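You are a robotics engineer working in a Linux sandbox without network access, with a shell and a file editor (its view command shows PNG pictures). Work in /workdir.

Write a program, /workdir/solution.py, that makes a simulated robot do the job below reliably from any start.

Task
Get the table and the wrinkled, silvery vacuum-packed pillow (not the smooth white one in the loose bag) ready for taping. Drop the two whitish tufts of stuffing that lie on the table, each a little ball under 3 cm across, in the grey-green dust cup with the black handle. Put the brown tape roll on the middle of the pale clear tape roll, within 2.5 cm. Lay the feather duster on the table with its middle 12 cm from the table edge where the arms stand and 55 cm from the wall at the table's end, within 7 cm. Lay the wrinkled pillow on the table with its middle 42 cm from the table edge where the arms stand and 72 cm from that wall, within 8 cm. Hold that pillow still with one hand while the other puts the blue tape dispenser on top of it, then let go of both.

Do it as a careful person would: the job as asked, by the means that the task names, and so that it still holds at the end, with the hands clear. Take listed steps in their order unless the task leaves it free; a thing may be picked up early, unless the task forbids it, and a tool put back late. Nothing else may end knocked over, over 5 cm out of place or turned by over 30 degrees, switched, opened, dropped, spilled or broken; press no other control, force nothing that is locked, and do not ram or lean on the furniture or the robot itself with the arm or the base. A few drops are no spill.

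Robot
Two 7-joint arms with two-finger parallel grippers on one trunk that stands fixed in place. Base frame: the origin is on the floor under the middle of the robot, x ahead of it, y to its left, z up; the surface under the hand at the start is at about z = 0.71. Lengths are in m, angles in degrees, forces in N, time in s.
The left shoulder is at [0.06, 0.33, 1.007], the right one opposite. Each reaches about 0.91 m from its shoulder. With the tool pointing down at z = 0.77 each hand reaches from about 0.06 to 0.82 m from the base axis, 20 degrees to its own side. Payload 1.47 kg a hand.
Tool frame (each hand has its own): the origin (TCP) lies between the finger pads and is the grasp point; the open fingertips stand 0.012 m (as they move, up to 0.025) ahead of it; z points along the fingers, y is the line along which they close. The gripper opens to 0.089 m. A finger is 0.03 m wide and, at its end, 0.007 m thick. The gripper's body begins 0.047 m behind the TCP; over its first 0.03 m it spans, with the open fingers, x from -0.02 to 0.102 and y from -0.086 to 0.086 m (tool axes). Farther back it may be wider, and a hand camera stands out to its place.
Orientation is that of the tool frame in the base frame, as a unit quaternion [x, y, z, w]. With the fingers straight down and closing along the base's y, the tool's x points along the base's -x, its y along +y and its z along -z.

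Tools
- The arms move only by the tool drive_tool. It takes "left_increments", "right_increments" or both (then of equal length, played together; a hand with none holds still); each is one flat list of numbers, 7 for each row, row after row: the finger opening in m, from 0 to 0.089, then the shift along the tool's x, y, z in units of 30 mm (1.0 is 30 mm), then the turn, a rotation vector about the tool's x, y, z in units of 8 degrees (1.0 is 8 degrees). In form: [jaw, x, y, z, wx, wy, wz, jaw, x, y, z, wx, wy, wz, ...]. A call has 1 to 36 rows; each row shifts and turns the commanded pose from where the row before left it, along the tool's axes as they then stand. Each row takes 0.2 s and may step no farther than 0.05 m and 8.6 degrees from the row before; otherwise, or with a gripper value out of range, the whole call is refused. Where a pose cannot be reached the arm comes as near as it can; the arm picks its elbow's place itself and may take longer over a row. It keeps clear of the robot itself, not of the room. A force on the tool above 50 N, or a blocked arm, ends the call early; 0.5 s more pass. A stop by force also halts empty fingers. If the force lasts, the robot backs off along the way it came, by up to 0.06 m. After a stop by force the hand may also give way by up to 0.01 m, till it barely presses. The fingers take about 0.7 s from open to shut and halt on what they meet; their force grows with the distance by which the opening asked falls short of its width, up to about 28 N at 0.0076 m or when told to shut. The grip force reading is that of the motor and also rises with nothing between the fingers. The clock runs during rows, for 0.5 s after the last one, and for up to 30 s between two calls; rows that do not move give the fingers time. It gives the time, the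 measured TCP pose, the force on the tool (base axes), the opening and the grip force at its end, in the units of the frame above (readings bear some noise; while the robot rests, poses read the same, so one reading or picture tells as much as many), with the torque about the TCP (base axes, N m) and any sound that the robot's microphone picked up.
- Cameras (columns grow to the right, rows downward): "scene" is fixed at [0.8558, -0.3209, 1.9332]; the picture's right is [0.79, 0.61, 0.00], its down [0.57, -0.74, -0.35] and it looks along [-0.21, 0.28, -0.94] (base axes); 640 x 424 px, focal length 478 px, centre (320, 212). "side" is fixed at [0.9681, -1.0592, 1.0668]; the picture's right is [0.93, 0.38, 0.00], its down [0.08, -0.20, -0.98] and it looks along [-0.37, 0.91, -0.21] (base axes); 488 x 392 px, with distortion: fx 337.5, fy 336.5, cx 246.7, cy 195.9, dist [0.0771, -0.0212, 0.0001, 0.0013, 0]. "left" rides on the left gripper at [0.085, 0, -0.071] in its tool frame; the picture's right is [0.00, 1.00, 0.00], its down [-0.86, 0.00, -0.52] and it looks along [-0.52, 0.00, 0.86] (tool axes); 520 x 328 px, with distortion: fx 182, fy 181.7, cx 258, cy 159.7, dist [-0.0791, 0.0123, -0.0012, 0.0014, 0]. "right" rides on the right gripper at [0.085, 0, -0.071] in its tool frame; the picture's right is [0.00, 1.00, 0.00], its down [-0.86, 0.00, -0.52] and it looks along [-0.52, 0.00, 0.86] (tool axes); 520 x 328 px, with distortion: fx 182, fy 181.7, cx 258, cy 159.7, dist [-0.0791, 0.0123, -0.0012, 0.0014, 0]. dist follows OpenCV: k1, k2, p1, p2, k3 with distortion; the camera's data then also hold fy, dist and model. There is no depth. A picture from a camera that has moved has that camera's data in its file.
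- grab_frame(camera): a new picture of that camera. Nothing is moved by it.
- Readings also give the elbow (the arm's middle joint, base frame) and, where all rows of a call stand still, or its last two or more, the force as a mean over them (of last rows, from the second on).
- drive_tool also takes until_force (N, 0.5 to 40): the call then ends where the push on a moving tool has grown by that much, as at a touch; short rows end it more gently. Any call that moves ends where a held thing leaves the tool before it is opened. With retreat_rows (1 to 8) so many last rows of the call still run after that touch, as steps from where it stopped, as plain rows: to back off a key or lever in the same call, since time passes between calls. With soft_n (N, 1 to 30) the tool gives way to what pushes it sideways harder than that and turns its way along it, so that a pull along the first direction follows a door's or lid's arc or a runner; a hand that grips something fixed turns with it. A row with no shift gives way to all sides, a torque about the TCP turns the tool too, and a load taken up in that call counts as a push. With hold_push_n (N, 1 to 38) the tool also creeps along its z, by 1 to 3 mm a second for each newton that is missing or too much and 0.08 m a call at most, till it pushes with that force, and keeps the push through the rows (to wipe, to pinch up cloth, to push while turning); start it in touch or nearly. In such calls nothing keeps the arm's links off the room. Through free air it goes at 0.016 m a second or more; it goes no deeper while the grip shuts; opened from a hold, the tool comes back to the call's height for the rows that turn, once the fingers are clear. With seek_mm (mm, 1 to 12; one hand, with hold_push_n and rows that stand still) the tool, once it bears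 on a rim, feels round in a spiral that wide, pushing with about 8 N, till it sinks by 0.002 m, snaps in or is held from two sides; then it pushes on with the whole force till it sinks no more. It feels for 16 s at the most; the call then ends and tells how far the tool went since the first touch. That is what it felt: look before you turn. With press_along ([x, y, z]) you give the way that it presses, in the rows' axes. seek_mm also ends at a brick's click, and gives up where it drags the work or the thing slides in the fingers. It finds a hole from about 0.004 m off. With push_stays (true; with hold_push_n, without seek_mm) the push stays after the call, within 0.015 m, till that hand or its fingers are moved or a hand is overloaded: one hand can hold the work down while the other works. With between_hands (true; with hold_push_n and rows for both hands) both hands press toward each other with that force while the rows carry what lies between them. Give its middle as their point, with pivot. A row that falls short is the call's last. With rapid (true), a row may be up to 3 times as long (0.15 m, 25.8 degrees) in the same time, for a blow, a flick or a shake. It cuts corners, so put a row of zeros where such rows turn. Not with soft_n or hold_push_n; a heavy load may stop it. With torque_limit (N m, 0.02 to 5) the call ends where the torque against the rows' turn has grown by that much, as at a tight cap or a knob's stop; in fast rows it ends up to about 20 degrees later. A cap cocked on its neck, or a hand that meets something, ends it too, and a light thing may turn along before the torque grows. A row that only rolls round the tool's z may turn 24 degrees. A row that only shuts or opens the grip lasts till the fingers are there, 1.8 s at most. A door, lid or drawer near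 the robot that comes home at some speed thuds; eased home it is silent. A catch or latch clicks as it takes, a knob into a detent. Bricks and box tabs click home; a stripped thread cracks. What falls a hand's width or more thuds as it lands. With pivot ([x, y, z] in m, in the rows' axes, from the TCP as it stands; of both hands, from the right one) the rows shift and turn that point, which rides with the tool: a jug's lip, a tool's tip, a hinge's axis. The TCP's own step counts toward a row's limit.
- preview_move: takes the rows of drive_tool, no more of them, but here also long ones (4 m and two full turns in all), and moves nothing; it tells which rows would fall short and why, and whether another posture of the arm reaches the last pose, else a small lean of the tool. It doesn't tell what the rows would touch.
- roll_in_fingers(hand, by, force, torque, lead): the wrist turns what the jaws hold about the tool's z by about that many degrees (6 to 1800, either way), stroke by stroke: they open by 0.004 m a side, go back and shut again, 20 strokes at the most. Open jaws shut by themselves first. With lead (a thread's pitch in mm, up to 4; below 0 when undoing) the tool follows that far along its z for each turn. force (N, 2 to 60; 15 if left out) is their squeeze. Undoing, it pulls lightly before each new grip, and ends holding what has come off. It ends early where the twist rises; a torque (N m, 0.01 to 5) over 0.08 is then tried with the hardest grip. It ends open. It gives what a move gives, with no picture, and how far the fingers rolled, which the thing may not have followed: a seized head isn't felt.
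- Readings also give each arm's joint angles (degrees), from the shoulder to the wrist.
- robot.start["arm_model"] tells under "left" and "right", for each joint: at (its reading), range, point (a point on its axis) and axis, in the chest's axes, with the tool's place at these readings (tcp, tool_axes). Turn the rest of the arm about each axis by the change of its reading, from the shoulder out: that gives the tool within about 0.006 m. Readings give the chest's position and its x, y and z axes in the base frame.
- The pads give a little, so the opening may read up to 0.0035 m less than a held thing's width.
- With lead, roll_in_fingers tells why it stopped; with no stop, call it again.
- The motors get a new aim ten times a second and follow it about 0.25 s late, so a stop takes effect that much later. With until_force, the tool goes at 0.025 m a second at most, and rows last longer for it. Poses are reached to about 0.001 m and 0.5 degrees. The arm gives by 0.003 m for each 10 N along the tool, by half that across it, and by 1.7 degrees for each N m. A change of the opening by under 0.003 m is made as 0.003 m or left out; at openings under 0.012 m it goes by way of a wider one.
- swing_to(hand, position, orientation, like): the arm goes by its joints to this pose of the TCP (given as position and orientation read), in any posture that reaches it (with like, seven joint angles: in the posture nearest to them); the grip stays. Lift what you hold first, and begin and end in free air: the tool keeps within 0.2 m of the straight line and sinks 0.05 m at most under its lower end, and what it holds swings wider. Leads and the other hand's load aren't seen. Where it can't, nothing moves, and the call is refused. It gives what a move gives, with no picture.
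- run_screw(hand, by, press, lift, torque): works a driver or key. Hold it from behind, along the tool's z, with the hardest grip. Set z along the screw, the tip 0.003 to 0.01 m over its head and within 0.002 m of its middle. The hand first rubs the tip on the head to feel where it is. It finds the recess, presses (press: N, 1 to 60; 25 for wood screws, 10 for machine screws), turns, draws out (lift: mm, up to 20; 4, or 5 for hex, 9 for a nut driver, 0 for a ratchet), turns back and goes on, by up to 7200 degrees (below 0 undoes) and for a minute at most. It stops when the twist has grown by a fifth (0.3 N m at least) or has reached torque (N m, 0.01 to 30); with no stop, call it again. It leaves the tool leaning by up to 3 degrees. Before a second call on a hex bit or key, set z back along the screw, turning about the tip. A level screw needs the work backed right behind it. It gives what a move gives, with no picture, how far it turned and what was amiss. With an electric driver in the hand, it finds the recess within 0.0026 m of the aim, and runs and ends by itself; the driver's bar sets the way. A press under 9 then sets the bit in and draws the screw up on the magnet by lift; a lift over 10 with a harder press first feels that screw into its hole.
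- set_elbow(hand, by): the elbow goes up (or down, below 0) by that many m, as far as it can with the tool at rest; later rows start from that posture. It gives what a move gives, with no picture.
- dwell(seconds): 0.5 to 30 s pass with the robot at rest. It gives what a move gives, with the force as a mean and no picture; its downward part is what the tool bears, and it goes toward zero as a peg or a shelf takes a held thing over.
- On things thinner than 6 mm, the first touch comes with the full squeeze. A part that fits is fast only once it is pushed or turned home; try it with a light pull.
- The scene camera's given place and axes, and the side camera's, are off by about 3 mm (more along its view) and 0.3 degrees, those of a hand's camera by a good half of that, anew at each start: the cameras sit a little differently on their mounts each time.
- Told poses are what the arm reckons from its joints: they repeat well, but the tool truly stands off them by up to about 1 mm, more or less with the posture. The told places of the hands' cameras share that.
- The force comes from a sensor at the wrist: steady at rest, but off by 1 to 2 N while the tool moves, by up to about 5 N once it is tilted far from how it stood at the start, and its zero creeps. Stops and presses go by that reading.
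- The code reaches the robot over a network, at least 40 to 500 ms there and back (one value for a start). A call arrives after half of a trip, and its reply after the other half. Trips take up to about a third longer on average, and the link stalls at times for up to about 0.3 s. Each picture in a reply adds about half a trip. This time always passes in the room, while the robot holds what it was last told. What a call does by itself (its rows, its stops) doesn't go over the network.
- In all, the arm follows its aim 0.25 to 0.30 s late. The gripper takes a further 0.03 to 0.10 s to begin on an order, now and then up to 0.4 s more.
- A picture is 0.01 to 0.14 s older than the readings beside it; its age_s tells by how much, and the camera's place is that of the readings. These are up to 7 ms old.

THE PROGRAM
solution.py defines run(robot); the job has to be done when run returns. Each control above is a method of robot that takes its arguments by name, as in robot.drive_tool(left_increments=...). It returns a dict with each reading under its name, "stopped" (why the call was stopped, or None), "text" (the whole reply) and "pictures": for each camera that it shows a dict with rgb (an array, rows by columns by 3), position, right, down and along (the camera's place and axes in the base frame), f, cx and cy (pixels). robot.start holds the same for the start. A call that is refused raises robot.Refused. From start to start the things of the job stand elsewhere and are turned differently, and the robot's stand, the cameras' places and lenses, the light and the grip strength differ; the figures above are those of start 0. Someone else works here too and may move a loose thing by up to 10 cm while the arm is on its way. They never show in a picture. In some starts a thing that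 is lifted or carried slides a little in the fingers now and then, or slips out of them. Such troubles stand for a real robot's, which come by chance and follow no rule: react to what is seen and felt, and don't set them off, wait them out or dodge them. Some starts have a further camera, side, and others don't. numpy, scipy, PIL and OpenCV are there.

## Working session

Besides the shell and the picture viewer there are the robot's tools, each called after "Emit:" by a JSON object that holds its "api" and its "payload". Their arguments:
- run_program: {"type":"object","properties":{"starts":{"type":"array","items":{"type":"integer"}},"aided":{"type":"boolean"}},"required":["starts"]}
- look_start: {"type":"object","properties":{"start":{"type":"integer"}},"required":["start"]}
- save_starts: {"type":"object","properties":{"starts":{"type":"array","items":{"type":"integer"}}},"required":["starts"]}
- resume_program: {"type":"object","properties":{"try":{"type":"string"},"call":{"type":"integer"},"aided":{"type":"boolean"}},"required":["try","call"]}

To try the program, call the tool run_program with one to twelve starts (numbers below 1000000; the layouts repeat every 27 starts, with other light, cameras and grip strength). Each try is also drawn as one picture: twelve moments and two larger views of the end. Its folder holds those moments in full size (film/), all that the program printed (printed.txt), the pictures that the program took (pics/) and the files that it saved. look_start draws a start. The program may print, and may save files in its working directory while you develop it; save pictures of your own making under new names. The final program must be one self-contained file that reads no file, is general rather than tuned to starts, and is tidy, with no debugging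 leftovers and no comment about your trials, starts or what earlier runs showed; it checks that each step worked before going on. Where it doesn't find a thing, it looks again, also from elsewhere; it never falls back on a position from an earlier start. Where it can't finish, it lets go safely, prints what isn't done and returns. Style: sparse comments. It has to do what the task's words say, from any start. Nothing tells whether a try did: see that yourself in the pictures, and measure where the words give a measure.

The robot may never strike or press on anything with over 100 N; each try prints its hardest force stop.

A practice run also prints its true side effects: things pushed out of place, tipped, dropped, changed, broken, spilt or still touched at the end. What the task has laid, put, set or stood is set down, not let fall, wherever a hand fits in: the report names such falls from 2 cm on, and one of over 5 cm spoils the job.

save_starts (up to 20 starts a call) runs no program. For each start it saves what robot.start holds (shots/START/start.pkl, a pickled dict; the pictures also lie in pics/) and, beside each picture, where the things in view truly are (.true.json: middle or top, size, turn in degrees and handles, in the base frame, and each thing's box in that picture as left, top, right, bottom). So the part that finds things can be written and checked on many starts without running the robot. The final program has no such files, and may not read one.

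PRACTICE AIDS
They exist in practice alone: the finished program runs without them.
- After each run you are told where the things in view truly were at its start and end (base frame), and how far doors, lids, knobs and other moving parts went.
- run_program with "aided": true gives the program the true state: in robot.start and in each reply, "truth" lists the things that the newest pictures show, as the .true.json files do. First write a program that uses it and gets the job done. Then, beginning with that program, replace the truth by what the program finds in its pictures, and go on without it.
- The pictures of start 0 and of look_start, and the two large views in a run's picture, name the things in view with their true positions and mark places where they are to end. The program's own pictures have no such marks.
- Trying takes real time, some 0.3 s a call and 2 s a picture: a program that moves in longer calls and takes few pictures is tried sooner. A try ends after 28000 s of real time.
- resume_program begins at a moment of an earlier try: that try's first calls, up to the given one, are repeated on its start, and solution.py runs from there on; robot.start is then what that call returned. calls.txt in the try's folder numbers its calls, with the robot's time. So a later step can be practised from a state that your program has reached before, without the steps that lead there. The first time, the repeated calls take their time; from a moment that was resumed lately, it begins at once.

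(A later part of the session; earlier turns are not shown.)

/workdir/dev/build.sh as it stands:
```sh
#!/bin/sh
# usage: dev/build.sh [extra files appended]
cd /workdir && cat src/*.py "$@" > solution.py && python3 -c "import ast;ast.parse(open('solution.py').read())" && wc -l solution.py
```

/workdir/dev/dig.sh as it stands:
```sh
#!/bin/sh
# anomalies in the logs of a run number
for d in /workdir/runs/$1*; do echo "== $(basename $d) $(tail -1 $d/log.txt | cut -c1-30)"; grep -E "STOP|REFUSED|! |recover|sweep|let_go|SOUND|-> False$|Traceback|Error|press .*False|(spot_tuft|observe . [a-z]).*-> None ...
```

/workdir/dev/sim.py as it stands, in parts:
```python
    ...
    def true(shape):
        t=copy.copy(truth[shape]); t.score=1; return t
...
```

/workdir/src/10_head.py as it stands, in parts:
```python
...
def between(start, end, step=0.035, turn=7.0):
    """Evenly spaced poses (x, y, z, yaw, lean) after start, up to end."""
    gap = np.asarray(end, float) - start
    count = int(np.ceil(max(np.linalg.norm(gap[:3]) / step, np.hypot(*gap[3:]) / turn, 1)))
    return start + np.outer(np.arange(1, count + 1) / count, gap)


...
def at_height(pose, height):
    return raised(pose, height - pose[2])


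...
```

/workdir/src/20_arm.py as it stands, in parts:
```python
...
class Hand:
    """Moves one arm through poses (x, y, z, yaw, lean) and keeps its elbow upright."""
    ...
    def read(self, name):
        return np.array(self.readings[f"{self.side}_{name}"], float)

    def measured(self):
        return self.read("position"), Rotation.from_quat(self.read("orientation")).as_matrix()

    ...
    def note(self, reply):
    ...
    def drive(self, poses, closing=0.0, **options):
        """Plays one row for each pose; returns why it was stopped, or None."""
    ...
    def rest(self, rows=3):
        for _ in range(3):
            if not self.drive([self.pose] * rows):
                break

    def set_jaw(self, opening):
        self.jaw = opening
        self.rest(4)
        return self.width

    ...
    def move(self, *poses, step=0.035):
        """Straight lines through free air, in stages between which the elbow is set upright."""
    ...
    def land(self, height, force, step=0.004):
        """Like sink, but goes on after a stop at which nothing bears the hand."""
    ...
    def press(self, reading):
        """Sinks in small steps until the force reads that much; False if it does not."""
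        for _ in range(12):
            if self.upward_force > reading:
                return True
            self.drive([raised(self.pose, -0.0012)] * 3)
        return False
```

Emit:
{"api": "run_program", "payload": {"starts": [40,41,48,54,55,56]}}

```text
start 40: the program ran to its end; ended at 479 s after 278 calls; force stops 0; side effects: none; picture: runs/021_start40/film.png
truly, at the start (base frame, m): stuffing tuft middle [0.499, -0.337, 0.715], turned 129.0 degrees; dust cup middle [0.322, -0.282, 0.771], turned 90.0 degrees; stuffing tuft middle [0.46, -0.382, 0.715], turned 54.0 degrees; packing tape roll middle [0.481, 0.496, 0.734], turned 106.0 degrees; packing tape roll middle [0.42, 0.351, 0.734], turned 10.0 degrees; feather duster middle [0.93, 0.386, 0.727], turned -170.0 degrees; packing table back strip top [0.315, -0.25, 0.71], turned 90.0 degrees; vacuum-packed pillow middle [0.82, -0.059, 0.74]; packing table middle [0.64, -0.207, 0.355], turned 90.0 degrees; tape dispenser middle [0.624, 0.292, 0.74], turned -145.0 degrees; shipping label middle [0.5, 0.14, 0.71], turned -98.0 degrees; packing tape roll middle [0.604, 0.317, 0.74], turned to 0.0 degrees (shut 0.0, open 360.0); tape brake middle [0.633, 0.343, 0.74], turned to -0.0 degrees (shut 0.0, open 2.0)
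truly, at the end (base frame, m): stuffing tuft middle [0.358, -0.237, 0.721], turned -114.0 degrees; dust cup middle [0.322, -0.282, 0.771], turned 90.0 degrees; stuffing tuft middle [0.397, -0.239, 0.721], turned 167.0 degrees; packing tape roll middle [0.42, 0.352, 0.782], turned 104.0 degrees; packing tape roll middle [0.42, 0.351, 0.734], turned 10.0 degrees; feather duster middle [0.303, 0.05, 0.727], turned 81.0 degrees; packing table back strip top [0.315, -0.25, 0.71], turned 90.0 degrees; vacuum-packed pillow middle [0.604, -0.11, 0.74]; packing table middle [0.64, -0.207, 0.355], turned 90.0 degrees; tape dispenser middle [0.597, -0.093, 0.802], turned -164.0 degrees; shipping label middle [0.5, 0.14, 0.71], turned -98.0 degrees
truly, parts that move: packing tape roll turns from 0 (shut) to 360 (open) degrees: 0 at the start, 0 to 0 on the way, 0 at the end; tape brake turns from 0 (shut) to 2 (open) degrees: -0 at the start, -0 to -0 on the way, -0 at the end; packing tape roll turns from 0 (shut) to 360 (open) degrees: 1.2 at the start, 1.2 to 1.2 on the way, 1.2 at the end; packing tape roll turns from 0 (shut) to 360 (open) degrees: 1.2 at the start, 1.2 to 1.2 on the way, 1.2 at the end; packing tape roll turns from 0 (shut) to 360 (open) degrees: 1.2 at the start, 1.2 to 1.2 on the way, 1.2 at the end; packing tape roll turns from 0 (shut) to 360 (open) degrees: 1.2 at the start, 1.2 to 1.2 on the way, 1.2 at the end; packing tape roll turns from 0 (shut) to 360 (open) degrees: 1.2 at the start, 1.2 to 1.2 on the way, 1.2 at the end; packing tape roll turns from 0 (shut) to 360 (open) degrees: 1.3 at the start, 1.3 to 1.3 on the way, 1.3 at the end

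start 41: the program ran to its end; ended at 524 s after 296 calls; force stops 0; side effects: none; picture: runs/021_start41/film.png
truly, at the start (base frame, m): stuffing tuft middle [0.403, -0.047, 0.715], turned 96.0 degrees; dust cup middle [0.412, -0.313, 0.771], turned -6.0 degrees; stuffing tuft middle [0.539, -0.299, 0.715], turned 73.0 degrees; packing tape roll middle [0.455, 0.532, 0.734], turned 102.0 degrees; packing tape roll middle [0.268, 0.504, 0.734], turned -84.0 degrees; feather duster middle [0.93, 0.486, 0.727], turned -170.0 degrees; packing table back strip top [0.315, -0.15, 0.71], turned 90.0 degrees; vacuum-packed pillow middle [0.82, 0.041, 0.74]; packing table middle [0.64, -0.107, 0.355], turned 90.0 degrees; tape dispenser middle [0.564, 0.387, 0.74], turned -75.0 degrees; tape brake middle [0.519, 0.414, 0.74], turned to -0.0 degrees (shut 0.0, open 2.0); packing tape roll middle [0.533, 0.377, 0.74], turned to 0.0 degrees (shut 0.0, open 360.0); shipping label middle [0.5, 0.24, 0.71], turned -98.0 degrees
truly, at the end (base frame, m): stuffing tuft middle [0.39, -0.288, 0.719], turned 106.0 degrees; dust cup middle [0.392, -0.24, 0.771], turned -7.0 degrees; stuffing tuft middle [0.439, -0.287, 0.719], turned -34.0 degrees; packing tape roll middle [0.267, 0.506, 0.782], turned 104.0 degrees; packing tape roll middle [0.268, 0.504, 0.734], turned -84.0 degrees; feather duster middle [0.303, 0.143, 0.727], turned 81.0 degrees; packing table back strip top [0.315, -0.15, 0.71], turned 90.0 degrees; vacuum-packed pillow middle [0.6, -0.02, 0.74]; packing table middle [0.64, -0.107, 0.355], turned 90.0 degrees; tape dispenser middle [0.593, -0.002, 0.802], turned -166.0 degrees; shipping label middle [0.5, 0.24, 0.71], turned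 -98.0 degrees; packing tape roll middle [0.583, 0.029, 0.802], turned to 3.7 degrees (shut 0.0, open 360.0); tape brake middle [0.62, 0.043, 0.803], turned to -0.0 degrees (shut 0.0, open 2.0)
truly, parts that move: tape brake turns from 0 (shut) to 2 (open) degrees: -0 at the start, -0 to -0 on the way, -0 at the end; packing tape roll turns from 0 (shut) to 360 (open) degrees: 0 at the start, 0 to 0 on the way, 0 at the end; packing tape roll turns from 0 (shut) to 360 (open) degrees: 0.3 at the start, 0.3 to 0.3 on the way, 0.3 at the end; packing tape roll turns from 0 (shut) to 360 (open) degrees: 0.3 at the start, 0.3 to 0.3 on the way, 0.3 at the end; packing tape roll turns from 0 (shut) to 360 (open) degrees: 3.7 at the start, 3.7 to 3.7 on the way, 3.7 at the end; packing tape roll turns from 0 (shut) to 360 (open) degrees: 3.7 at the start, 3.7 to 3.7 on the way, 3.7 at the end; packing tape roll turns from 0 (shut) to 360 (open) degrees: 3.7 at the start, 3.7 to 3.7 on the way, 3.7 at the end; packing tape roll turns from 0 (shut) to 360 (open) degrees: 3.7 at the start, 3.7 to 3.7 on the way, 3.7 at the end

start 48: the program ran to its end; ended at 566 s after 300 calls; force stops 0; side effects: none; picture: runs/021_start48/film.png
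truly, at the start (base frame, m): stuffing tuft middle [0.465, -0.03, 0.715], turned -122.0 degrees; dust cup middle [0.379, -0.33, 0.771], turned -40.0 degrees; stuffing tuft middle [0.483, -0.094, 0.715], turned 131.0 degrees; packing tape roll middle [0.602, 0.433, 0.734], turned 34.0 degrees; packing tape roll middle [0.283, 0.486, 0.734], turned 94.0 degrees; feather duster middle [0.93, 0.436, 0.727], turned -170.0 degrees; packing table back strip top [0.315, -0.2, 0.71], turned 90.0 degrees; vacuum-packed pillow middle [0.82, -0.009, 0.74]; packing table middle [0.64, -0.157, 0.355], turned 90.0 degrees; tape dispenser middle [0.346, 0.319, 0.74], turned 9.0 degrees; packing tape roll middle [0.353, 0.287, 0.74], turned to 0.0 degrees (shut 0.0, open 360.0); tape brake middle [0.315, 0.277, 0.74], turned to -0.0 degrees (shut 0.0, open 2.0); shipping label middle [0.5, 0.19, 0.71], turned -98.0 degrees
truly, at the end (base frame, m): stuffing tuft middle [0.375, -0.408, 0.72], turned -155.0 degrees; dust cup middle [0.379, -0.33, 0.771], turned -40.0 degrees; stuffing tuft middle [0.408, -0.369, 0.719], turned 107.0 degrees; packing tape roll middle [0.286, 0.488, 0.782], turned 45.0 degrees; packing tape roll middle [0.283, 0.486, 0.734], turned 94.0 degrees; feather duster middle [0.301, 0.1, 0.727], turned 80.0 degrees; packing table back strip top [0.315, -0.2, 0.71], turned 90.0 degrees; vacuum-packed pillow middle [0.606, -0.064, 0.74]; packing table middle [0.64, -0.157, 0.355], turned 90.0 degrees; tape dispenser middle [0.596, -0.043, 0.802], turned -156.0 degrees; shipping label middle [0.5, 0.19, 0.71], turned -98.0 degrees
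truly, parts that move: packing tape roll turns from 0 (shut) to 360 (open) degrees: 0 at the start, 0 to 0 on the way, 0 at the end; tape brake turns from 0 (shut) to 2 (open) degrees: -0 at the start, -0 to -0 on the way, -0 at the end; packing tape roll turns from 0 (shut) to 360 (open) degrees: 0.2 at the start, 0.2 to 0.2 on the way, 0.2 at the end; packing tape roll turns from 0 (shut) to 360 (open) degrees: 0.2 at the start, 0.2 to 0.2 on the way, 0.2 at the end; packing tape roll turns from 0 (shut) to 360 (open) degrees: 0 at the start, 0 to 0 on the way, 0 at the end; packing tape roll turns from 0 (shut) to 360 (open) degrees: 0 at the start, 0 to 0 on the way, 0 at the end; packing tape roll turns from 0 (shut) to 360 (open) degrees: 0.1 at the start, 0.1 to 0.1 on the way, 0.1 at the end; packing tape roll turns from 0 (shut) to 360 (open) degrees: 0.1 at the start, 0.1 to 0.1 on the way, 0.1 at the end

start 54: the program ran to its end; ended at 448 s after 267 calls; force stops 0; side effects: none; picture: runs/021_start54/film.png
truly, at the start (base frame, m): stuffing tuft middle [0.405, -0.268, 0.715], turned 31.0 degrees; dust cup middle [0.353, -0.454, 0.771], turned 63.0 degrees; stuffing tuft middle [0.658, -0.406, 0.715], turned -114.0 degrees; packing tape roll middle [0.55, 0.468, 0.734], turned 0.0 degrees; packing tape roll middle [0.322, 0.398, 0.734], turned -9.0 degrees; feather duster middle [0.93, 0.386, 0.727], turned -170.0 degrees; packing table back strip top [0.315, -0.25, 0.71], turned 90.0 degrees; vacuum-packed pillow middle [0.82, -0.059, 0.74]; packing table middle [0.64, -0.207, 0.355], turned 90.0 degrees; tape dispenser middle [0.38, 0.118, 0.74], turned 42.0 degrees; tape brake middle [0.377, 0.066, 0.74], turned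 to -0.0 degrees (shut 0.0, open 2.0); packing tape roll middle [0.403, 0.095, 0.74], turned to 0.0 degrees (shut 0.0, open 360.0)
truly, at the end (base frame, m): stuffing tuft middle [0.406, -0.439, 0.72], turned 128.0 degrees; dust cup middle [0.353, -0.454, 0.771], turned 63.0 degrees; stuffing tuft middle [0.4, -0.452, 0.718], turned -104.0 degrees; packing tape roll middle [0.321, 0.401, 0.782], turned -3.0 degrees; packing tape roll middle [0.322, 0.398, 0.734], turned -9.0 degrees; feather duster middle [0.303, 0.045, 0.727], turned 80.0 degrees; packing table back strip top [0.315, -0.25, 0.71], turned 90.0 degrees; vacuum-packed pillow middle [0.6, -0.123, 0.74]; packing table middle [0.64, -0.207, 0.355], turned 90.0 degrees; tape dispenser middle [0.603, -0.091, 0.803], turned 83.0 degrees; shipping label middle [0.5, 0.14, 0.71], turned -98.0 degrees; tape brake middle [0.635, -0.132, 0.801], turned to -0.0 degrees (shut 0.0, open 2.0)
truly, parts that move: tape brake turns from 0 (shut) to 2 (open) degrees: -0 at the start, -0 to -0 on the way, -0 at the end; packing tape roll turns from 0 (shut) to 360 (open) degrees: 0 at the start, 0 to 0 on the way, 0 at the end; packing tape roll turns from 0 (shut) to 360 (open) degrees: 0.1 at the start, 0.1 to 0.1 on the way, 0.1 at the end; packing tape roll turns from 0 (shut) to 360 (open) degrees: 0.1 at the start, 0.1 to 0.1 on the way, 0.1 at the end; packing tape roll turns from 0 (shut) to 360 (open) degrees: 3.9 at the start, 3.9 to 3.9 on the way, 3.9 at the end; packing tape roll turns from 0 (shut) to 360 (open) degrees: 3.9 at the start, 3.9 to 3.9 on the way, 3.9 at the end; packing tape roll turns from 0 (shut) to 360 (open) degrees: 3.9 at the start, 3.9 to 3.9 on the way, 3.9 at the end; packing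 tape roll turns from 0 (shut) to 360 (open) degrees: 3.9 at the start, 3.9 to 3.9 on the way, 3.9 at the end

start 55: the program ran to its end; ended at 468 s after 259 calls; force stops 0; side effects: none; picture: runs/021_start55/film.png
truly, at the start (base frame, m): stuffing tuft middle [0.512, -0.275, 0.715], turned -57.0 degrees; dust cup middle [0.274, -0.541, 0.771], turned 85.0 degrees; packing tape roll middle [0.635, 0.406, 0.734], turned 82.0 degrees; packing tape roll middle [0.294, 0.457, 0.734], turned 112.0 degrees; feather duster middle [0.93, 0.486, 0.727], turned -170.0 degrees; packing table back strip top [0.315, -0.15, 0.71], turned 90.0 degrees; vacuum-packed pillow middle [0.82, 0.041, 0.74]; packing table middle [0.64, -0.107, 0.355], turned 90.0 degrees; tape dispenser middle [0.512, 0.465, 0.74], turned 7.0 degrees
truly, at the end (base frame, m): stuffing tuft middle [0.3, -0.553, 0.719], turned -125.0 degrees; dust cup middle [0.274, -0.541, 0.771], turned 85.0 degrees; stuffing tuft middle [0.326, -0.562, 0.718], turned 168.0 degrees; packing tape roll middle [0.293, 0.453, 0.782], turned 95.0 degrees; packing tape roll middle [0.294, 0.457, 0.734], turned 112.0 degrees; feather duster middle [0.299, 0.137, 0.727], turned 79.0 degrees; packing table back strip top [0.315, -0.15, 0.71], turned 90.0 degrees; vacuum-packed pillow middle [0.589, -0.036, 0.74]; packing table middle [0.64, -0.107, 0.355], turned 90.0 degrees; tape dispenser middle [0.593, -0.005, 0.802], turned 153.0 degrees; shipping label middle [0.5, 0.24, 0.71], turned -98.0 degrees; packing tape roll middle [0.606, 0.024, 0.802], turned to 3.5 degrees (shut 0.0, open 360.0)
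truly, parts that move: tape brake turns from 0 (shut) to 2 (open) degrees: -0 at the start, -0 to -0 on the way, -0 at the end; packing tape roll turns from 0 (shut) to 360 (open) degrees: 0 at the start, 0 to 0 on the way, 0 at the end; packing tape roll turns from 0 (shut) to 360 (open) degrees: 0.5 at the start, 0.5 to 0.5 on the way, 0.5 at the end; packing tape roll turns from 0 (shut) to 360 (open) degrees: 0.5 at the start, 0.5 to 0.5 on the way, 0.5 at the end; packing tape roll turns from 0 (shut) to 360 (open) degrees: 0.5 at the start, 0.5 to 0.5 on the way, 0.5 at the end; packing tape roll turns from 0 (shut) to 360 (open) degrees: 0.6 at the start, 0.6 to 0.6 on the way, 0.6 at the end; packing tape roll turns from 0 (shut) to 360 (open) degrees: 0.6 at the start, 0.6 to 0.6 on the way, 0.6 at the end; packing tape roll turns from 0 (shut) to 360 (open) degrees: 3.2 at the start, 3.2 to 3.2 on the way, 3.2 at the end

start 56: the program ran to its end; ended at 496 s after 267 calls; force stops 0; side effects: none; picture: runs/021_start56/film.png
truly, at the start (base frame, m): stuffing tuft middle [0.496, -0.052, 0.715], turned 4.0 degrees; dust cup middle [0.324, -0.497, 0.771], turned -172.0 degrees; stuffing tuft middle [0.684, -0.226, 0.715], turned -58.0 degrees; packing tape roll middle [0.352, 0.631, 0.734], turned -107.0 degrees; packing tape roll middle [0.284, 0.494, 0.734], turned -90.0 degrees; feather duster middle [0.93, 0.486, 0.727], turned -170.0 degrees; packing table back strip top [0.315, -0.15, 0.71], turned 90.0 degrees; vacuum-packed pillow middle [0.82, 0.041, 0.74]; packing table middle [0.64, -0.107, 0.355], turned 90.0 degrees; tape dispenser middle [0.567, 0.374, 0.74], turned -144.0 degrees; packing tape roll middle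 [0.546, 0.399, 0.74], turned to 0.0 degrees (shut 0.0, open 360.0); tape brake middle [0.575, 0.426, 0.74], turned to -0.0 degrees (shut 0.0, open 2.0); shipping label middle [0.5, 0.24, 0.71], turned -98.0 degrees
truly, at the end (base frame, m): dust cup middle [0.324, -0.497, 0.771], turned -172.0 degrees; stuffing tuft middle [0.36, -0.442, 0.719], turned 44.0 degrees; packing tape roll middle [0.284, 0.493, 0.782], turned -109.0 degrees; packing tape roll middle [0.284, 0.494, 0.734], turned -90.0 degrees; feather duster middle [0.305, 0.135, 0.727], turned 82.0 degrees; packing table back strip top [0.315, -0.15, 0.71], turned 90.0 degrees; vacuum-packed pillow middle [0.598, -0.036, 0.74]; packing table middle [0.64, -0.107, 0.355], turned 90.0 degrees; tape dispenser middle [0.597, 0.004, 0.803], turned -154.0 degrees; shipping label middle [0.5, 0.24, 0.71], turned -98.0 degrees; packing tape roll middle [0.581, 0.032, 0.803], turned to 4.3 degrees (shut 0.0, open 360.0); tape brake middle [0.614, 0.053, 0.804], turned to -0.0 degrees (shut 0.0, open 2.0)
truly, parts that move: packing tape roll turns from 0 (shut) to 360 (open) degrees: 0 at the start, 0 to 0 on the way, 0 at the end; tape brake turns from 0 (shut) to 2 (open) degrees: -0 at the start, -0 to -0 on the way, -0 at the end; packing tape roll turns from 0 (shut) to 360 (open) degrees: 1.1 at the start, 1.1 to 1.1 on the way, 1.1 at the end; packing tape roll turns from 0 (shut) to 360 (open) degrees: 1.1 at the start, 1.1 to 1.1 on the way, 1.1 at the end; packing tape roll turns from 0 (shut) to 360 (open) degrees: 1.1 at the start, 1.1 to 1.1 on the way, 1.1 at the end; packing tape roll turns from 0 (shut) to 360 (open) degrees: 1.1 at the start, 1.1 to 1.1 on the way, 1.1 at the end; packing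 tape roll turns from 0 (shut) to 360 (open) degrees: 1.1 at the start, 1.1 to 1.1 on the way, 1.1 at the end; packing tape roll turns from 0 (shut) to 360 (open) degrees: 1.1 at the start, 1.1 to 1.1 on the way, 1.1 at the end
```

```bash
cd /workdir && cp solution.py keep/v2_trace.py && dev/dig.sh 021 170; grep -E "tuft|set_jaw R" runs/021_start56/log.txt | cut -c1-170; grep -E "cup" runs/021_start41/log.txt | cut -c1-170
```

```text
== 021_start40  478.5 #278 cpu 23
   9.0 #4 > sweep 
  61.0 #52 sweep  -> .
  72.9 #54   check_around . R -> False
 111.3 #69   check_around . R -> False
 158.2 #87   check_around . L -> False
 211.9 #125   check_around . L -> False
 249.3 #141   check_around . L -> False
 371.9 #210   check_around . L -> False
 468.1 #272 > recover None
== 021_start41  524.4 #296 cpu 22
   9.4 #4 > sweep 
  70.7 #51 sweep  -> .
  86.0 #57   check_around . R -> False
 123.7 #72   check_around . R -> False
 183.0 #98   observe L brown roll -> None
 190.5 #104   check_around . L -> False
 262.3 #149   check_around . L -> False
 406.4 #225   check_around . L -> False
 516.3 #292 > recover None
== 021_start48  565.9 #300 cpu 20
  10.2 #4 > sweep 
  70.0 #48 sweep  -> .
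  86.2 #53   check_around . R -> False
 130.4 #70   check_around . R -> False
 179.7 #91   check_around . L -> False
 244.7 #127   check_around . L -> False
 286.7 #147   check_around . L -> False
 419.3 #217   check_around . L -> False
 556.9 #296 > recover None
== 021_start54  447.8 #267 cpu 22
   8.3 #4 > sweep 
  60.0 #49 sweep  -> .
  73.2 #52   check_around . R -> False
 109.5 #69   check_around . R -> False
 151.9 #86   check_around . L -> False
 190.7 #112   check_around . L -> False
 227.1 #130   check_around . L -> False
 341.9 #197   check_around . L -> False
 440.7 #264 > recover None
== 021_start55  467.6 #259 cpu 21
   9.7 #4 > sweep 
  66.3 #49 sweep  -> .
  77.2 #52   check_around . R -> False
 114.4 #66   check_around . R -> False
 146.0 #80    SOUND ['heard: thud']
 171.1 #93   check_around . L -> False
 218.4 #121   check_around . L -> False
 345.3 #189   STOP drive_tool stopped in row 2 (right hand): the held thing left the tool; the commanded pose is now the measured one
 353.2 #192   check_around . L -> False
 459.6 #255 > recover None
== 021_start56  495.8 #267 cpu 22
   9.3 #4 > sweep 
  65.2 #48 sweep  -> .
  78.5 #50   check_around . R -> False
 123.7 #67   check_around . R -> False
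 177.0 #90   check_around . L -> False
 218.5 #115   check_around . L -> False
 256.2 #133   check_around . L -> False
 372.7 #195   STOP drive_tool stopped in row 1 (right hand): the held thing left the tool; the commanded pose is now the measured one
 379.5 #198   check_around . L -> False
 488.4 #263 > recover None
   1.5 #1 set_jaw R 0.020 -> 0.020 z1.1118 F0.2 w0.0196
  65.2 #48 tufts (<tuft 0.496,-0.055 y0 b0.000 s1.05> <tuft 0.683,-0.226 y0 b0.000 s0.89> <tuft 0.200,-0.194 y0 b0.000 s0.36> <tuft 0.486,-0.668 y0 b0.000 s0.34> <tuft 0.
  65.2 #48 > drop_tufts 
  65.2 #48  > pick_tuft R <tuft 0.496,-0.055 y0 b0.000 s1.05>
  78.5 #50   spot_tuft R [0.496 -0.055] -> <tuft 0.495,-0.055 y0 b0.000 s1.02>
  78.5 #50   > take R <tuft 0.495,-0.055 y0 b0.000 s1.02> [0.495 -0.055 0.736 15 0.000]
  96.4 #54    set_jaw R 0.000 -> 0.010 z0.7364 F-0.1 w0.0096
  99.1 #56  pick_tuft  -> True
  99.1 #56  > drop_tuft R
 106.3 #60   observe R dust cup -> <cup 0.321,-0.497 y-173 b0.000 s0.97> held <tuft 0.359,-0.448 y-9 b0.170 s1.00>
 115.6 #64   set_jaw R 0.032 -> 0.032 z0.8260 F-0.3 w0.0320
 117.6 #65  > pick_tuft R <tuft 0.683,-0.226 y0 b0.000 s0.89>
 123.7 #67   spot_tuft R [0.683 -0.226] -> <tuft 0.685,-0.226 y0 b0.000 s0.98>
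 123.7 #67   > take R <tuft 0.685,-0.226 y0 b0.000 s0.98> [0.685 -0.226 0.736 -135 0.000]
 139.7 #71    set_jaw R 0.000 -> 0.007 z0.7364 F1.3 w0.0072
 141.1 #72  pick_tuft  -> True
 141.1 #72  > drop_tuft R
 149.2 #74   observe R dust cup -> <cup 0.321,-0.498 y-173 b0.000 s0.95> held <tuft 0.355,-0.445 y142 b0.170 s1.00>
 158.7 #78   set_jaw R 0.032 -> 0.032 z0.8260 F0.0 w0.0316
 376.4 #196  set_jaw R 0.000 -> 0.000 z0.7887 F3.8 w0.0000
 415.5 #215  set_jaw R 0.030 -> 0.030 z0.7863 F3.8 w0.0304
  70.7 #51 survey <cup 0.410,-0.314 y-5 b0.000 s0.68> <brown 0.456,0.531 y0 b0.000 s0.94> <dispenser 0.563,0.389 y-74 b0.000 s0.93> <pale 0.269,0.504 y0 b0.000 s0.82> <du
 109.0 #65   observe R dust cup -> <cup 0.388,-0.241 y-5 b0.000 s0.94> held <tuft 0.426,-0.293 y-6 b0.170 s1.00>
 153.1 #81   observe R dust cup -> <cup 0.388,-0.241 y-4 b0.000 s0.96> held <tuft 0.424,-0.291 y-50 b0.170 s1.00>
```

View /workdir/runs/021_start56/film.png

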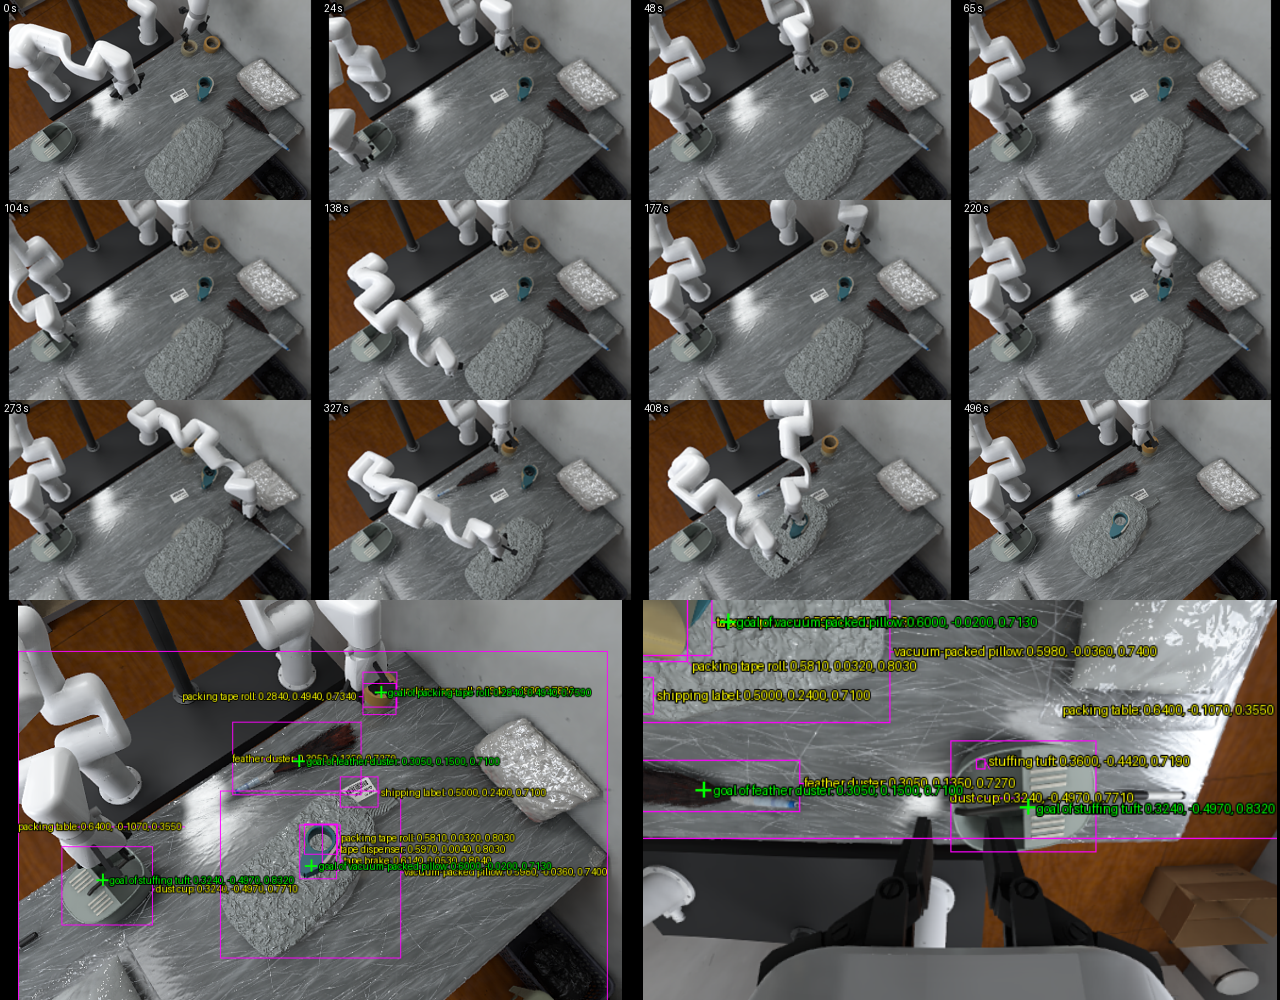

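```bash
cd /workdir; grep -l -i pillow dev/e*.py; for f in $(grep -l -i pillow dev/e*.py); do echo "--- $f"; cat $f | cut -c1-200; done | head -80; python3 - <<'E'
import json,glob
for f in sorted(glob.glob('/workdir/shots/0/pics/*.true.json'))[:4]:
    for t in json.load(open(f))['things']:
        if 'pillow' in t['name']: print(f,t)
E
for r in 004 005 006 007; do echo == $r; grep -i -n "pill\|press" runs/${r}_start0/printed.txt | head -12 | cut -c1-200; done
```

```text
dev/e1.py
dev/e3.py
--- dev/e1.py
def run(robot):
    b = Bot(robot)
    print(type(b.truth), str(b.truth)[:300])
    print([m for m in dir(robot) if not m.startswith('_')])
    rep = b.go('right', [0.45, -0.28, 0.92], down(0))
    print(rep['text']); print(rep.keys())
    rep = robot.grab_frame(camera='right'); print(rep['text']); print(rep.keys())
    b.go('right', [0.43, -0.27, 0.80], down(0)); b.pic('right', 'tuft')
    b.go('right', [0.45, -0.2, 0.95], down(0))
    b.go('right', [0.65, -0.1, 0.95], down(0)); b.pic('right', 'pillow')
    print(robot.preview_move(right_increments=[float(v) for r in b.rows('right', [0.95, -0.1, 0.8], down(0), .089, n=6) for v in r]))
    b.go('left', [0.65, 0.36, 0.95], down(0)); b.pic('left', 'duster')
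    b.go('left', [0.75, 0.36, 0.88], down(0, 20)); b.pic('left', 'duster2')
    b.go('left', [0.83, 0.36, 0.85], down(0, 30)); b.pic('left', 'duster3')
    b.go('left', [0.75, 0.2, 0.85], down(0, 10)); b.pic('left', 'tail')
    b.go('left', [0.40, 0.12, 0.85], down(0, 0)); b.pic('left', 'disp')
    b.go('left', [0.40, 0.2, 0.85], down(60, 0)); b.pic('left', 'disp2')
    b.go('left', [0.50, 0.4, 0.85], down(0, 0)); b.pic('left', 'roll')
    b.pic('side'); b.pic('scene')
--- dev/e3.py
def run(robot):
    b = Bot(robot)
    swing(b, 'left', [0.45, 0.33, 1.0], down(180))
    swing(b, 'right', [0.45, -0.33, 1.0], down(180))
    R = down(180 + 20, -15)
    z = R.as_matrix()[:, 2]
    p = np.array([0.80, -0.08, 0.78])
    b.go('right', p + [0, 0, .1], R); b.pic('right', 'p0')
    b.go('right', p + [0, 0, .03], R)
    b.go('right', p + [0, 0, -.04], R, step=.005, until_force=2); b.pic('right', 'p1')
    show(b, 'vacuum-packed pillow')
    for k in range(3):
        b.go('right', b.pose('right')[0] + [0, 0, -.02], R, step=.003, until_force=4)
    b.pic('right', 'p2'); b.pic('side', 's2')
    show(b, 'vacuum-packed pillow')
    for k in range(3):
        b.go('right', b.pose('right')[0] + [-0.04, -0.01, 0], R, step=.01)
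        show(b, 'vacuum-packed pillow')
    b.pic('right', 'p3'); b.pic('side', 's3')
    b.go('right', None, R, jaw=0.0, wait=6); b.pic('right', 'p4')
    show(b, 'vacuum-packed pillow')
    b.go('right', b.pose('right')[0] + [0, 0, 0.05], R, step=.01); b.pic('right', 'p5'); b.pic('side', 's5')
    show(b, 'vacuum-packed pillow')
/workdir/shots/0/pics/000_left.true.json {'name': 'vacuum-packed pillow', 'centre': [0.82, -0.059, 0.74], 'corners': [[0.684, 0.144, 0.743], [0.756, -0.303, 0.743], [0.949, -0.288, 0.735], [0.817, 0.282, 0.71]], 'top_z': 0.775, 'box': [97, 187, 273, 252]}
/workdir/shots/0/pics/000_right.true.json {'name': 'vacuum-packed pillow', 'centre': [0.82, -0.059, 0.74], 'corners': [[0.684, 0.144, 0.743], [0.756, -0.303, 0.743], [0.949, -0.288, 0.735], [0.817, 0.282, 0.71]], 'top_z': 0.775, 'box': [209, 194, 377, 254]}
/workdir/shots/0/pics/000_scene.true.json {'name': 'vacuum-packed pillow', 'centre': [0.82, -0.059, 0.74], 'corners': [[0.684, 0.144, 0.743], [0.756, -0.303, 0.743], [0.949, -0.288, 0.735], [0.817, 0.282, 0.71]], 'top_z': 0.775, 'box': [293, 190, 450, 409]}
/workdir/shots/0/pics/000_side.true.json {'name': 'vacuum-packed pillow', 'centre': [0.82, -0.059, 0.74], 'corners': [[0.684, 0.144, 0.743], [0.756, -0.303, 0.743], [0.949, -0.288, 0.735], [0.817, 0.282, 0.71]], 'top_z': 0.775, 'box': [275, 205, 384, 277]}
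== 004
30:{'stopped': None, 'text': 'right hand would fall short: row 2, 3, 4, 5, 6 (row 2: the arm is stretched; short by 0.024 m and 0.0 degrees; no clear posture reaches the last pose from here)', 'right 
== 005
== 006
6:    {'name': 'vacuum-packed pillow', 'centre': [0.82, -0.059, 0.74], 'corners': [[0.684, 0.144, 0.743], [0.756, -0.303, 0.743], [0.949, -0.288, 0.736], [0.817, 0.282, 0.71]], 'top_z': 0.775}
10:    {'name': 'vacuum-packed pillow', 'centre': [0.82, -0.059, 0.74], 'corners': [[0.684, 0.144, 0.743], [0.756, -0.303, 0.744], [0.949, -0.288, 0.736], [0.817, 0.282, 0.71]], 'top_z': 0.775}
12:    {'name': 'vacuum-packed pillow', 'centre': [0.784, -0.067, 0.74], 'corners': [[0.647, 0.136, 0.742], [0.722, -0.312, 0.743], [0.916, -0.294, 0.736], [0.794, 0.271, 0.712]], 'top_z': 0.775}
14:    {'name': 'vacuum-packed pillow', 'centre': [0.744, -0.076, 0.74], 'corners': [[0.607, 0.127, 0.742], [0.682, -0.32, 0.743], [0.875, -0.303, 0.736], [0.755, 0.262, 0.713]], 'top_z': 0.775}
16:    {'name': 'vacuum-packed pillow', 'centre': [0.704, -0.085, 0.74], 'corners': [[0.567, 0.118, 0.742], [0.642, -0.33, 0.743], [0.835, -0.312, 0.736], [0.714, 0.253, 0.713]], 'top_z': 0.775}
18:    {'name': 'vacuum-packed pillow', 'centre': [0.706, -0.088, 0.74], 'corners': [[0.67, 0.255, 0.726], [0.644, -0.333, 0.744], [0.837, -0.316, 0.736], [0.699, 0.252, 0.71]], 'top_z': 0.775}
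20:    {'name': 'vacuum-packed pillow', 'centre': [0.706, -0.089, 0.74], 'corners': [[0.67, 0.255, 0.726], [0.644, -0.334, 0.743], [0.837, -0.316, 0.735], [0.699, 0.252, 0.71]], 'top_z': 0.775}
== 007
```

```bash
cd /workdir && cut -c1-260 runs/006_start0/printed.txt | head -30; ls runs/006_start0 runs/006_start0/pics; grep -n "press_pillow" runs/021_start54/log.txt; sed -n '/load_pillow/,$p' runs/021_start54/log.txt | cut -c1-170 | head -30
```

```text
t=3.9 swing left [  0.  -16.5   0.  128.4  -0.   68.1   0. ] [1.6, -16.6, -1.3, 128.5, -0.5, 67.9, 0.8] [0.4501, 0.3296, 1.0] None
t=7.6 swing right [ -0.  -16.6  -0.  128.5   0.   68.1   0. ] [1.3, -16.2, -1.2, 128.2, -0.3, 68.3, 0.2] [0.4505, -0.3303, 0.9999] None
t=11.2 right to [ 0.8  -0.08  0.88] at [ 0.7988 -0.0803  0.8792] rot err 0.38 F [-0.2, -0.6, -0.3] T [0.08, -0.03, 0.01] w 0.0889 g 0.1 J [17.3, 71.2, 6.1, 24.2, -6.0, 69.7, -0.2] stop None pics []
t=12.8 right to [ 0.8  -0.08  0.81] at [ 0.8001 -0.0801  0.8136] rot err 0.45 F [-0.3, -0.5, 0.4] T [0.07, -0.07, 0.02] w 0.0889 g 0.0 J [17.1, 69.7, 4.3, 37.7, -4.6, 57.4, -0.1] stop None pics []
t=15.1 right to [ 0.8  -0.08  0.74] at [ 0.8002 -0.08    0.7864] rot err 0.12 F [-0.5, -0.6, 1.2] T [0.11, -0.01, 0.03] w 0.0889 g 0.0 J [17.0, 72.4, 4.4, 37.2, -4.4, 55.5, -0.3] stop stopped in row 8 (right hand): the force on the tool changed by as much as w
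    {'name': 'vacuum-packed pillow', 'centre': [0.82, -0.059, 0.74], 'corners': [[0.684, 0.144, 0.743], [0.756, -0.303, 0.743], [0.949, -0.288, 0.736], [0.817, 0.282, 0.71]], 'top_z': 0.775}
t=17.6 right to [ 0.8002 -0.08    0.7664] at [ 0.8011 -0.08    0.7845] rot err 0.20 F [-0.6, -0.9, 2.8] T [0.15, 0.09, 0.06] w 0.0889 g 0.6 J [17.0, 72.9, 4.4, 36.6, -4.4, 55.5, -0.3] stop stopped in row 5 (right hand): the force on the tool changed by as much
t=19.4 right to [ 0.8011 -0.08    0.7645] at [ 0.8008 -0.0799  0.7833] rot err 0.44 F [-0.5, -1.1, 3.5] T [0.15, 0.06, 0.06] w 0.0889 g 1.4 J [16.9, 72.1, 4.5, 38.2, -4.4, 54.3, -0.3] stop stopped in row 5 (right hand): the force on the tool changed by as much
t=21.1 right to [ 0.8008 -0.0799  0.7633] at [ 0.801  -0.0798  0.7828] rot err 0.22 F [-0.9, -1.1, 4.3] T [0.13, 0.07, 0.05] w 0.0889 g 0.2 J [17.1, 73.7, 4.4, 35.3, -4.3, 56.2, -0.5] stop stopped in row 4 (right hand): the force on the tool changed by as much
    {'name': 'vacuum-packed pillow', 'centre': [0.82, -0.059, 0.74], 'corners': [[0.684, 0.144, 0.743], [0.756, -0.303, 0.744], [0.949, -0.288, 0.736], [0.817, 0.282, 0.71]], 'top_z': 0.775}
t=24.1 right to [ 0.761  -0.0898  0.7828] at [ 0.7609 -0.0888  0.7827] rot err 0.38 F [2.5, 0.2, 3.2] T [0.17, 0.05, -0.03] w 0.0889 g 0.2 J [16.3, 57.1, 4.3, 65.8, -4.7, 42.3, 1.6] stop None pics []
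    {'name': 'vacuum-packed pillow', 'centre': [0.784, -0.067, 0.74], 'corners': [[0.647, 0.136, 0.742], [0.722, -0.312, 0.743], [0.916, -0.294, 0.736], [0.794, 0.271, 0.712]], 'top_z': 0.775}
t=26.2 right to [ 0.7209 -0.0988  0.7827] at [ 0.7208 -0.0982  0.7829] rot err 0.38 F [2.5, 0.4, 3.3] T [0.15, 0.04, -0.05] w 0.0889 g 0.1 J [16.1, 47.9, 4.2, 82.6, -5.0, 34.7, 2.7] stop None pics []
    {'name': 'vacuum-packed pillow', 'centre': [0.744, -0.076, 0.74], 'corners': [[0.607, 0.127, 0.742], [0.682, -0.32, 0.743], [0.875, -0.303, 0.736], [0.755, 0.262, 0.713]], 'top_z': 0.775}
t=28.4 right to [ 0.6808 -0.1082  0.7829] at [ 0.6806 -0.1073  0.7833] rot err 0.38 F [2.5, 0.0, 2.7] T [0.18, 0.08, -0.02] w 0.0889 g 0.4 J [16.1, 40.5, 4.2, 95.9, -5.2, 28.9, 3.6] stop None pics []
    {'name': 'vacuum-packed pillow', 'centre': [0.704, -0.085, 0.74], 'corners': [[0.567, 0.118, 0.742], [0.642, -0.33, 0.743], [0.835, -0.312, 0.736], [0.714, 0.253, 0.713]], 'top_z': 0.775}
t=35.0 right to None at [ 0.6806 -0.1043  0.7869] rot err 0.19 F [-1.4, 0.6, 8.5] T [0.18, 0.0, 0.04] w 0.0 g 22.1 J [16.2, 40.1, 4.3, 95.9, -5.4, 28.9, 3.5] stop None pics []
    {'name': 'vacuum-packed pillow', 'centre': [0.706, -0.088, 0.74], 'corners': [[0.67, 0.255, 0.726], [0.644, -0.333, 0.744], [0.837, -0.316, 0.736], [0.699, 0.252, 0.71]], 'top_z': 0.775}
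t=37.2 right to [ 0.6806 -0.1043  0.8369] at [ 0.6792 -0.105   0.8097] rot err 0.30 F [-0.4, -0.7, -0.4] T [0.1, -0.06, 0.01] w 0.0 g 22.3 J [16.2, 37.6, 4.4, 95.8, -5.2, 32.1, 3.5] stop stopped in row 4 (right hand): the held thing left the tool; the commande
    {'name': 'vacuum-packed pillow', 'centre': [0.706, -0.089, 0.74], 'corners': [[0.67, 0.255, 0.726], [0.644, -0.334, 0.743], [0.837, -0.316, 0.735], [0.699, 0.252, 0.71]], 'top_z': 0.775}
runs/006_start0:
calls.txt
film
film.png
pics
printed.txt
solution.py
x_p0.png
x_p1.png
x_p2.png
x_p3.png
x_p4.png
x_p5.png
x_s2.png
x_s3.png
x_s5.png

runs/006_start0/pics:
000_left.json
000_left.png
000_right.json
000_right.png
000_scene.json
000_scene.png
000_side.json
000_side.png
005_right.json
005_right.png
009_right.json
009_right.png
010_scene.json
010_scene.png
015_right.json
015_right.png
016_side.json
016_side.png
017_scene.json
017_scene.png
019_scene.json
019_scene.png
021_scene.json
021_scene.png
023_scene.json
023_scene.png
024_right.json
024_right.png
025_side.json
025_side.png
028_right.json
028_right.png
029_scene.json
029_scene.png
031_right.json
031_right.png
032_side.json
032_side.png
033_scene.json
033_scene.png
77: 282.2 #159  > press_pillow R [0.771 -0.074 0.791 20 12] 0.080
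82: 305.7 #173  press_pillow  -> -0.300
85: 319.4 #183  > press_pillow R [0.638 -0.282 0.798 5 0.000] 0.030
90: 336.7 #194  press_pillow  -> -0.200
 319.4 #183 > load_pillow 
 319.4 #183  > press_pillow R [0.638 -0.282 0.798 5 0.000] 0.030
 325.4 #186   sink R 0.823 -> False z0.8227 F-0.2 w0.0301
 329.4 #188    sink R 0.773 2 0.004 -> True z0.7905 F0.7 w0.0301
 330.6 #189   land R 0.773 2 -> True z0.7905 F1.1 w0.0301
 336.7 #194   press R 4.800 -> True z0.7845 F5.3 w0.0304
 336.7 #194  press_pillow  -> -0.200
 339.1 #195  set_jaw R 0.000 -> 0.000 z0.7845 F3.5 w0.0000
 339.1 #195  > pick L tape dispenser
 341.9 #197   observe L tape dispenser -> <dispenser 0.509,0.360 y43 b0.000 s0.94>
 341.9 #197   check_around . L -> False
 341.9 #197   > take L <dispenser 0.509,0.360 y43 b0.000 s0.94> [0.567 0.356 0.760 -62 0.000]
 347.4 #199    sink L 0.760 -> False z0.7600 F-0.4 w0.0381
 351.7 #201    set_jaw L 0.000 -> 0.016 z0.7600 F-0.2 w0.0161
 352.9 #203  observe L -> None held <dispenser 0.509,0.360 y43 b0.022 s1.00>
 354.2 #204  press R 3.800 -> True z0.7833 F4.2 w0.0000
 359.8 #205  > put L [0.647 -0.057 0.821 -17 0.000]
 361.8 #207   sink L 0.841 -> False z0.8410 F-2.1 w0.0157
 365.3 #209    sink L 0.807 2.500 0.003 -> True z0.8268 F-0.4 w0.0157
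 366.5 #210   land L 0.807 2.500 -> True z0.8268 F-0.1 w0.0157
 368.1 #211   set_jaw L 0.038 -> 0.038 z0.8268 F-0.2 w0.0381
 372.1 #213  set_jaw R 0.030 -> 0.030 z0.7833 F3.1 w0.0304
 381.9 #219 locate tape dispenser -> <dispenser 0.607,-0.088 y85 b0.058 s0.83>
 395.3 #228 locate brown roll -> <brown 0.325,0.404 y0 b0.048 s0.87>
 406.5 #239 locate feather duster -> <duster 0.308,0.046 y-100 b0.000 s0.91>
 429.6 #257 locate_pillow  -> <pillow 0.606,-0.129 y102 b0.000 s0.11>
 440.7 #264 locate tape dispenser -> <dispenser 0.605,-0.088 y85 b0.058 s0.83>
 440.7 #264 > recover None
 447.8 #267 cpu 22
```

```bash
cd /workdir && python3 - <<'E'
import cv2,numpy as np
a=cv2.imread('runs/006_start0/x_s3.png'); b=cv2.imread('runs/006_start0/x_p4.png'); c=cv2.imread('runs/006_start0/x_p3.png')
print(a.shape,b.shape)
A=cv2.resize(a[150:320,200:420],None,fx=4,fy=4,interpolation=cv2.INTER_CUBIC) if a.shape[1]<600 else a
B=np.vstack([cv2.resize(b,(540,340)),cv2.resize(c,(540,340))])
cv2.imwrite('view/a.png',np.hstack([cv2.resize(A,(880,680)),B]))
E
```

```text
(392, 488, 3) (328, 520, 3)
```

View /workdir/view/a.png

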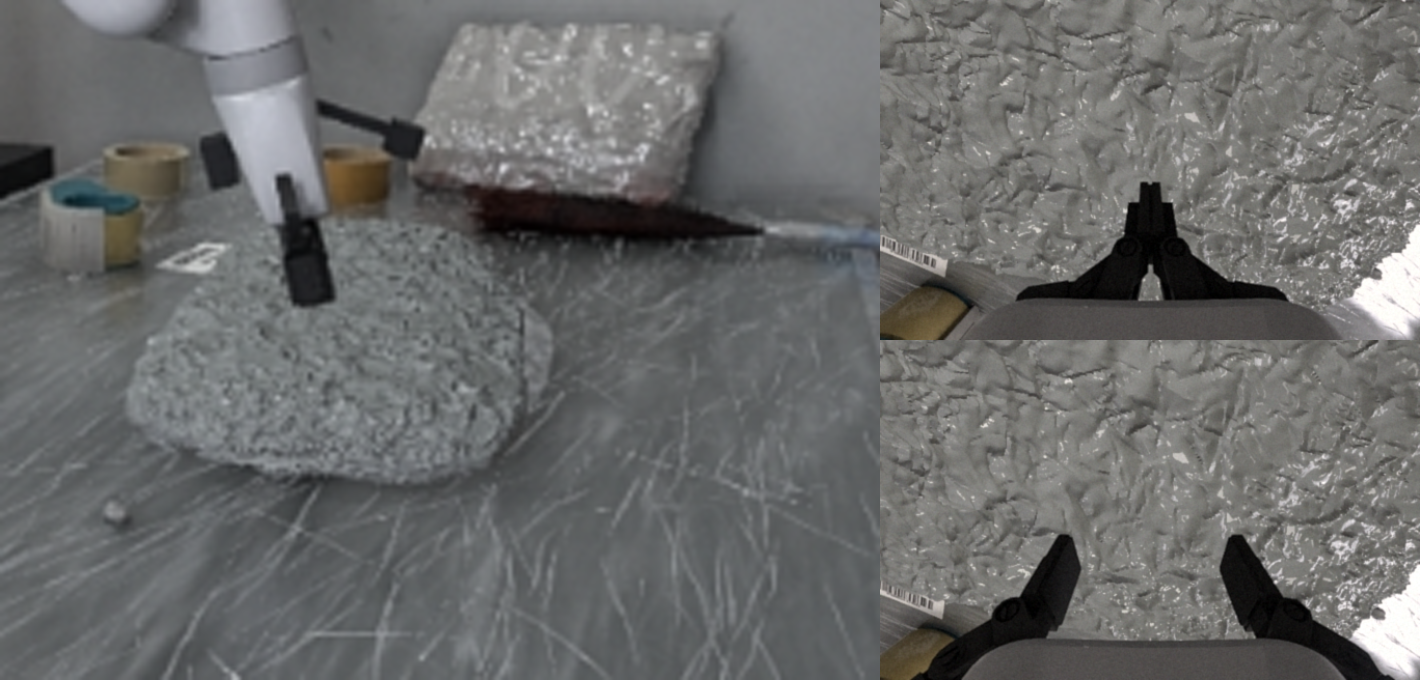

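```bash
cd /workdir && sed -n '/^def run(robot):/,$p' runs/019_start41/solution.py | tail -45 | cut -c1-160 | head -40; sed -n '180,186p' runs/021_start54/calls.txt
```

```text
def run(robot):
    st=dict(robot.start); h=Hand(robot,'right',st); h.jaw=.05
    h.move(raised(h.pose,.03),step=.01)
    for jaw,lean in [(.04,0),(.04,-10),(.04,-20),(.04,12),(.04,24),(.04,36),(.0,0),(.02,0),(.03,0),(.05,0)]:
        p=np.array([.62,-.36,tool_height(.02,lean),0,lean]); h.jaw=jaw; h.move(p); h.rest(); f=h.upward_force
        h.sink(tool_height(.003,lean)); t0=st['time']
        r=h.land(tool_height(-.006,lean),2.5,.001)
        tips=(h.read('position')[2]-tool_height(0,lean))*1000
        print(jaw,lean,r,'tips %.1f aim %.1f F %.1f -> zero %.1f'%(tips,(h.pose[2]-tool_height(0,lean))*1000,h.upward_force-f,tips+(h.upward_force-f)*.3),round(
        h.move(raised(h.pose,.02),step=.01)
180 317.6 s drive_tool
181 317.7 s grab_frame
182 319.4 s drive_tool
183 319.5 s grab_frame
184 322.6 s drive_tool
185 323.4 s drive_tool
186 325.4 s drive_tool
```

```bash
cd /workdir && cat > /tmp/e9.py <<'E'


def run(robot):
    st=dict(robot.start); h=Hand(robot,'right',st); h.jaw=.089
    def show(tag,s=None): print(tag,'z %.4f'%h.read('position')[2],'F',h.read('force'),'w',h.width,'g',h.read('grip_force'),(s or '')[:70],flush=True)
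    for jaw,push in [(.089,10),(.089,20),(.05,15),(0.,3),(0.,5),(0.,8),(0.,12)]:
        p=np.array([.632,-.282,.83,5,0]); h.jaw=jaw; h.move(p); h.rest(5); f=h.upward_force
        h.land(.76,2); 
        for _ in range(4):
            if h.press(f+push): break
        show(f'jaw {jaw} push {push} pressed')
        if jaw:
            h.jaw=0.
            s=h.drive([h.pose]*10,hold_push_n=push); show('  shut',s); h.aim=h.measured()
            s=h.drive([h.pose]*4); show('  rest',s)
        else:
            h.note(robot.dwell(seconds=10)); show('  10 s later')
        s=h.drive(between(h.pose,at_height(h.pose,.83),.004)); show('  lift',s)
        h.set_jaw(.05)
E
dev/build.sh /tmp/e9.py
```

```text
1584 solution.py
```

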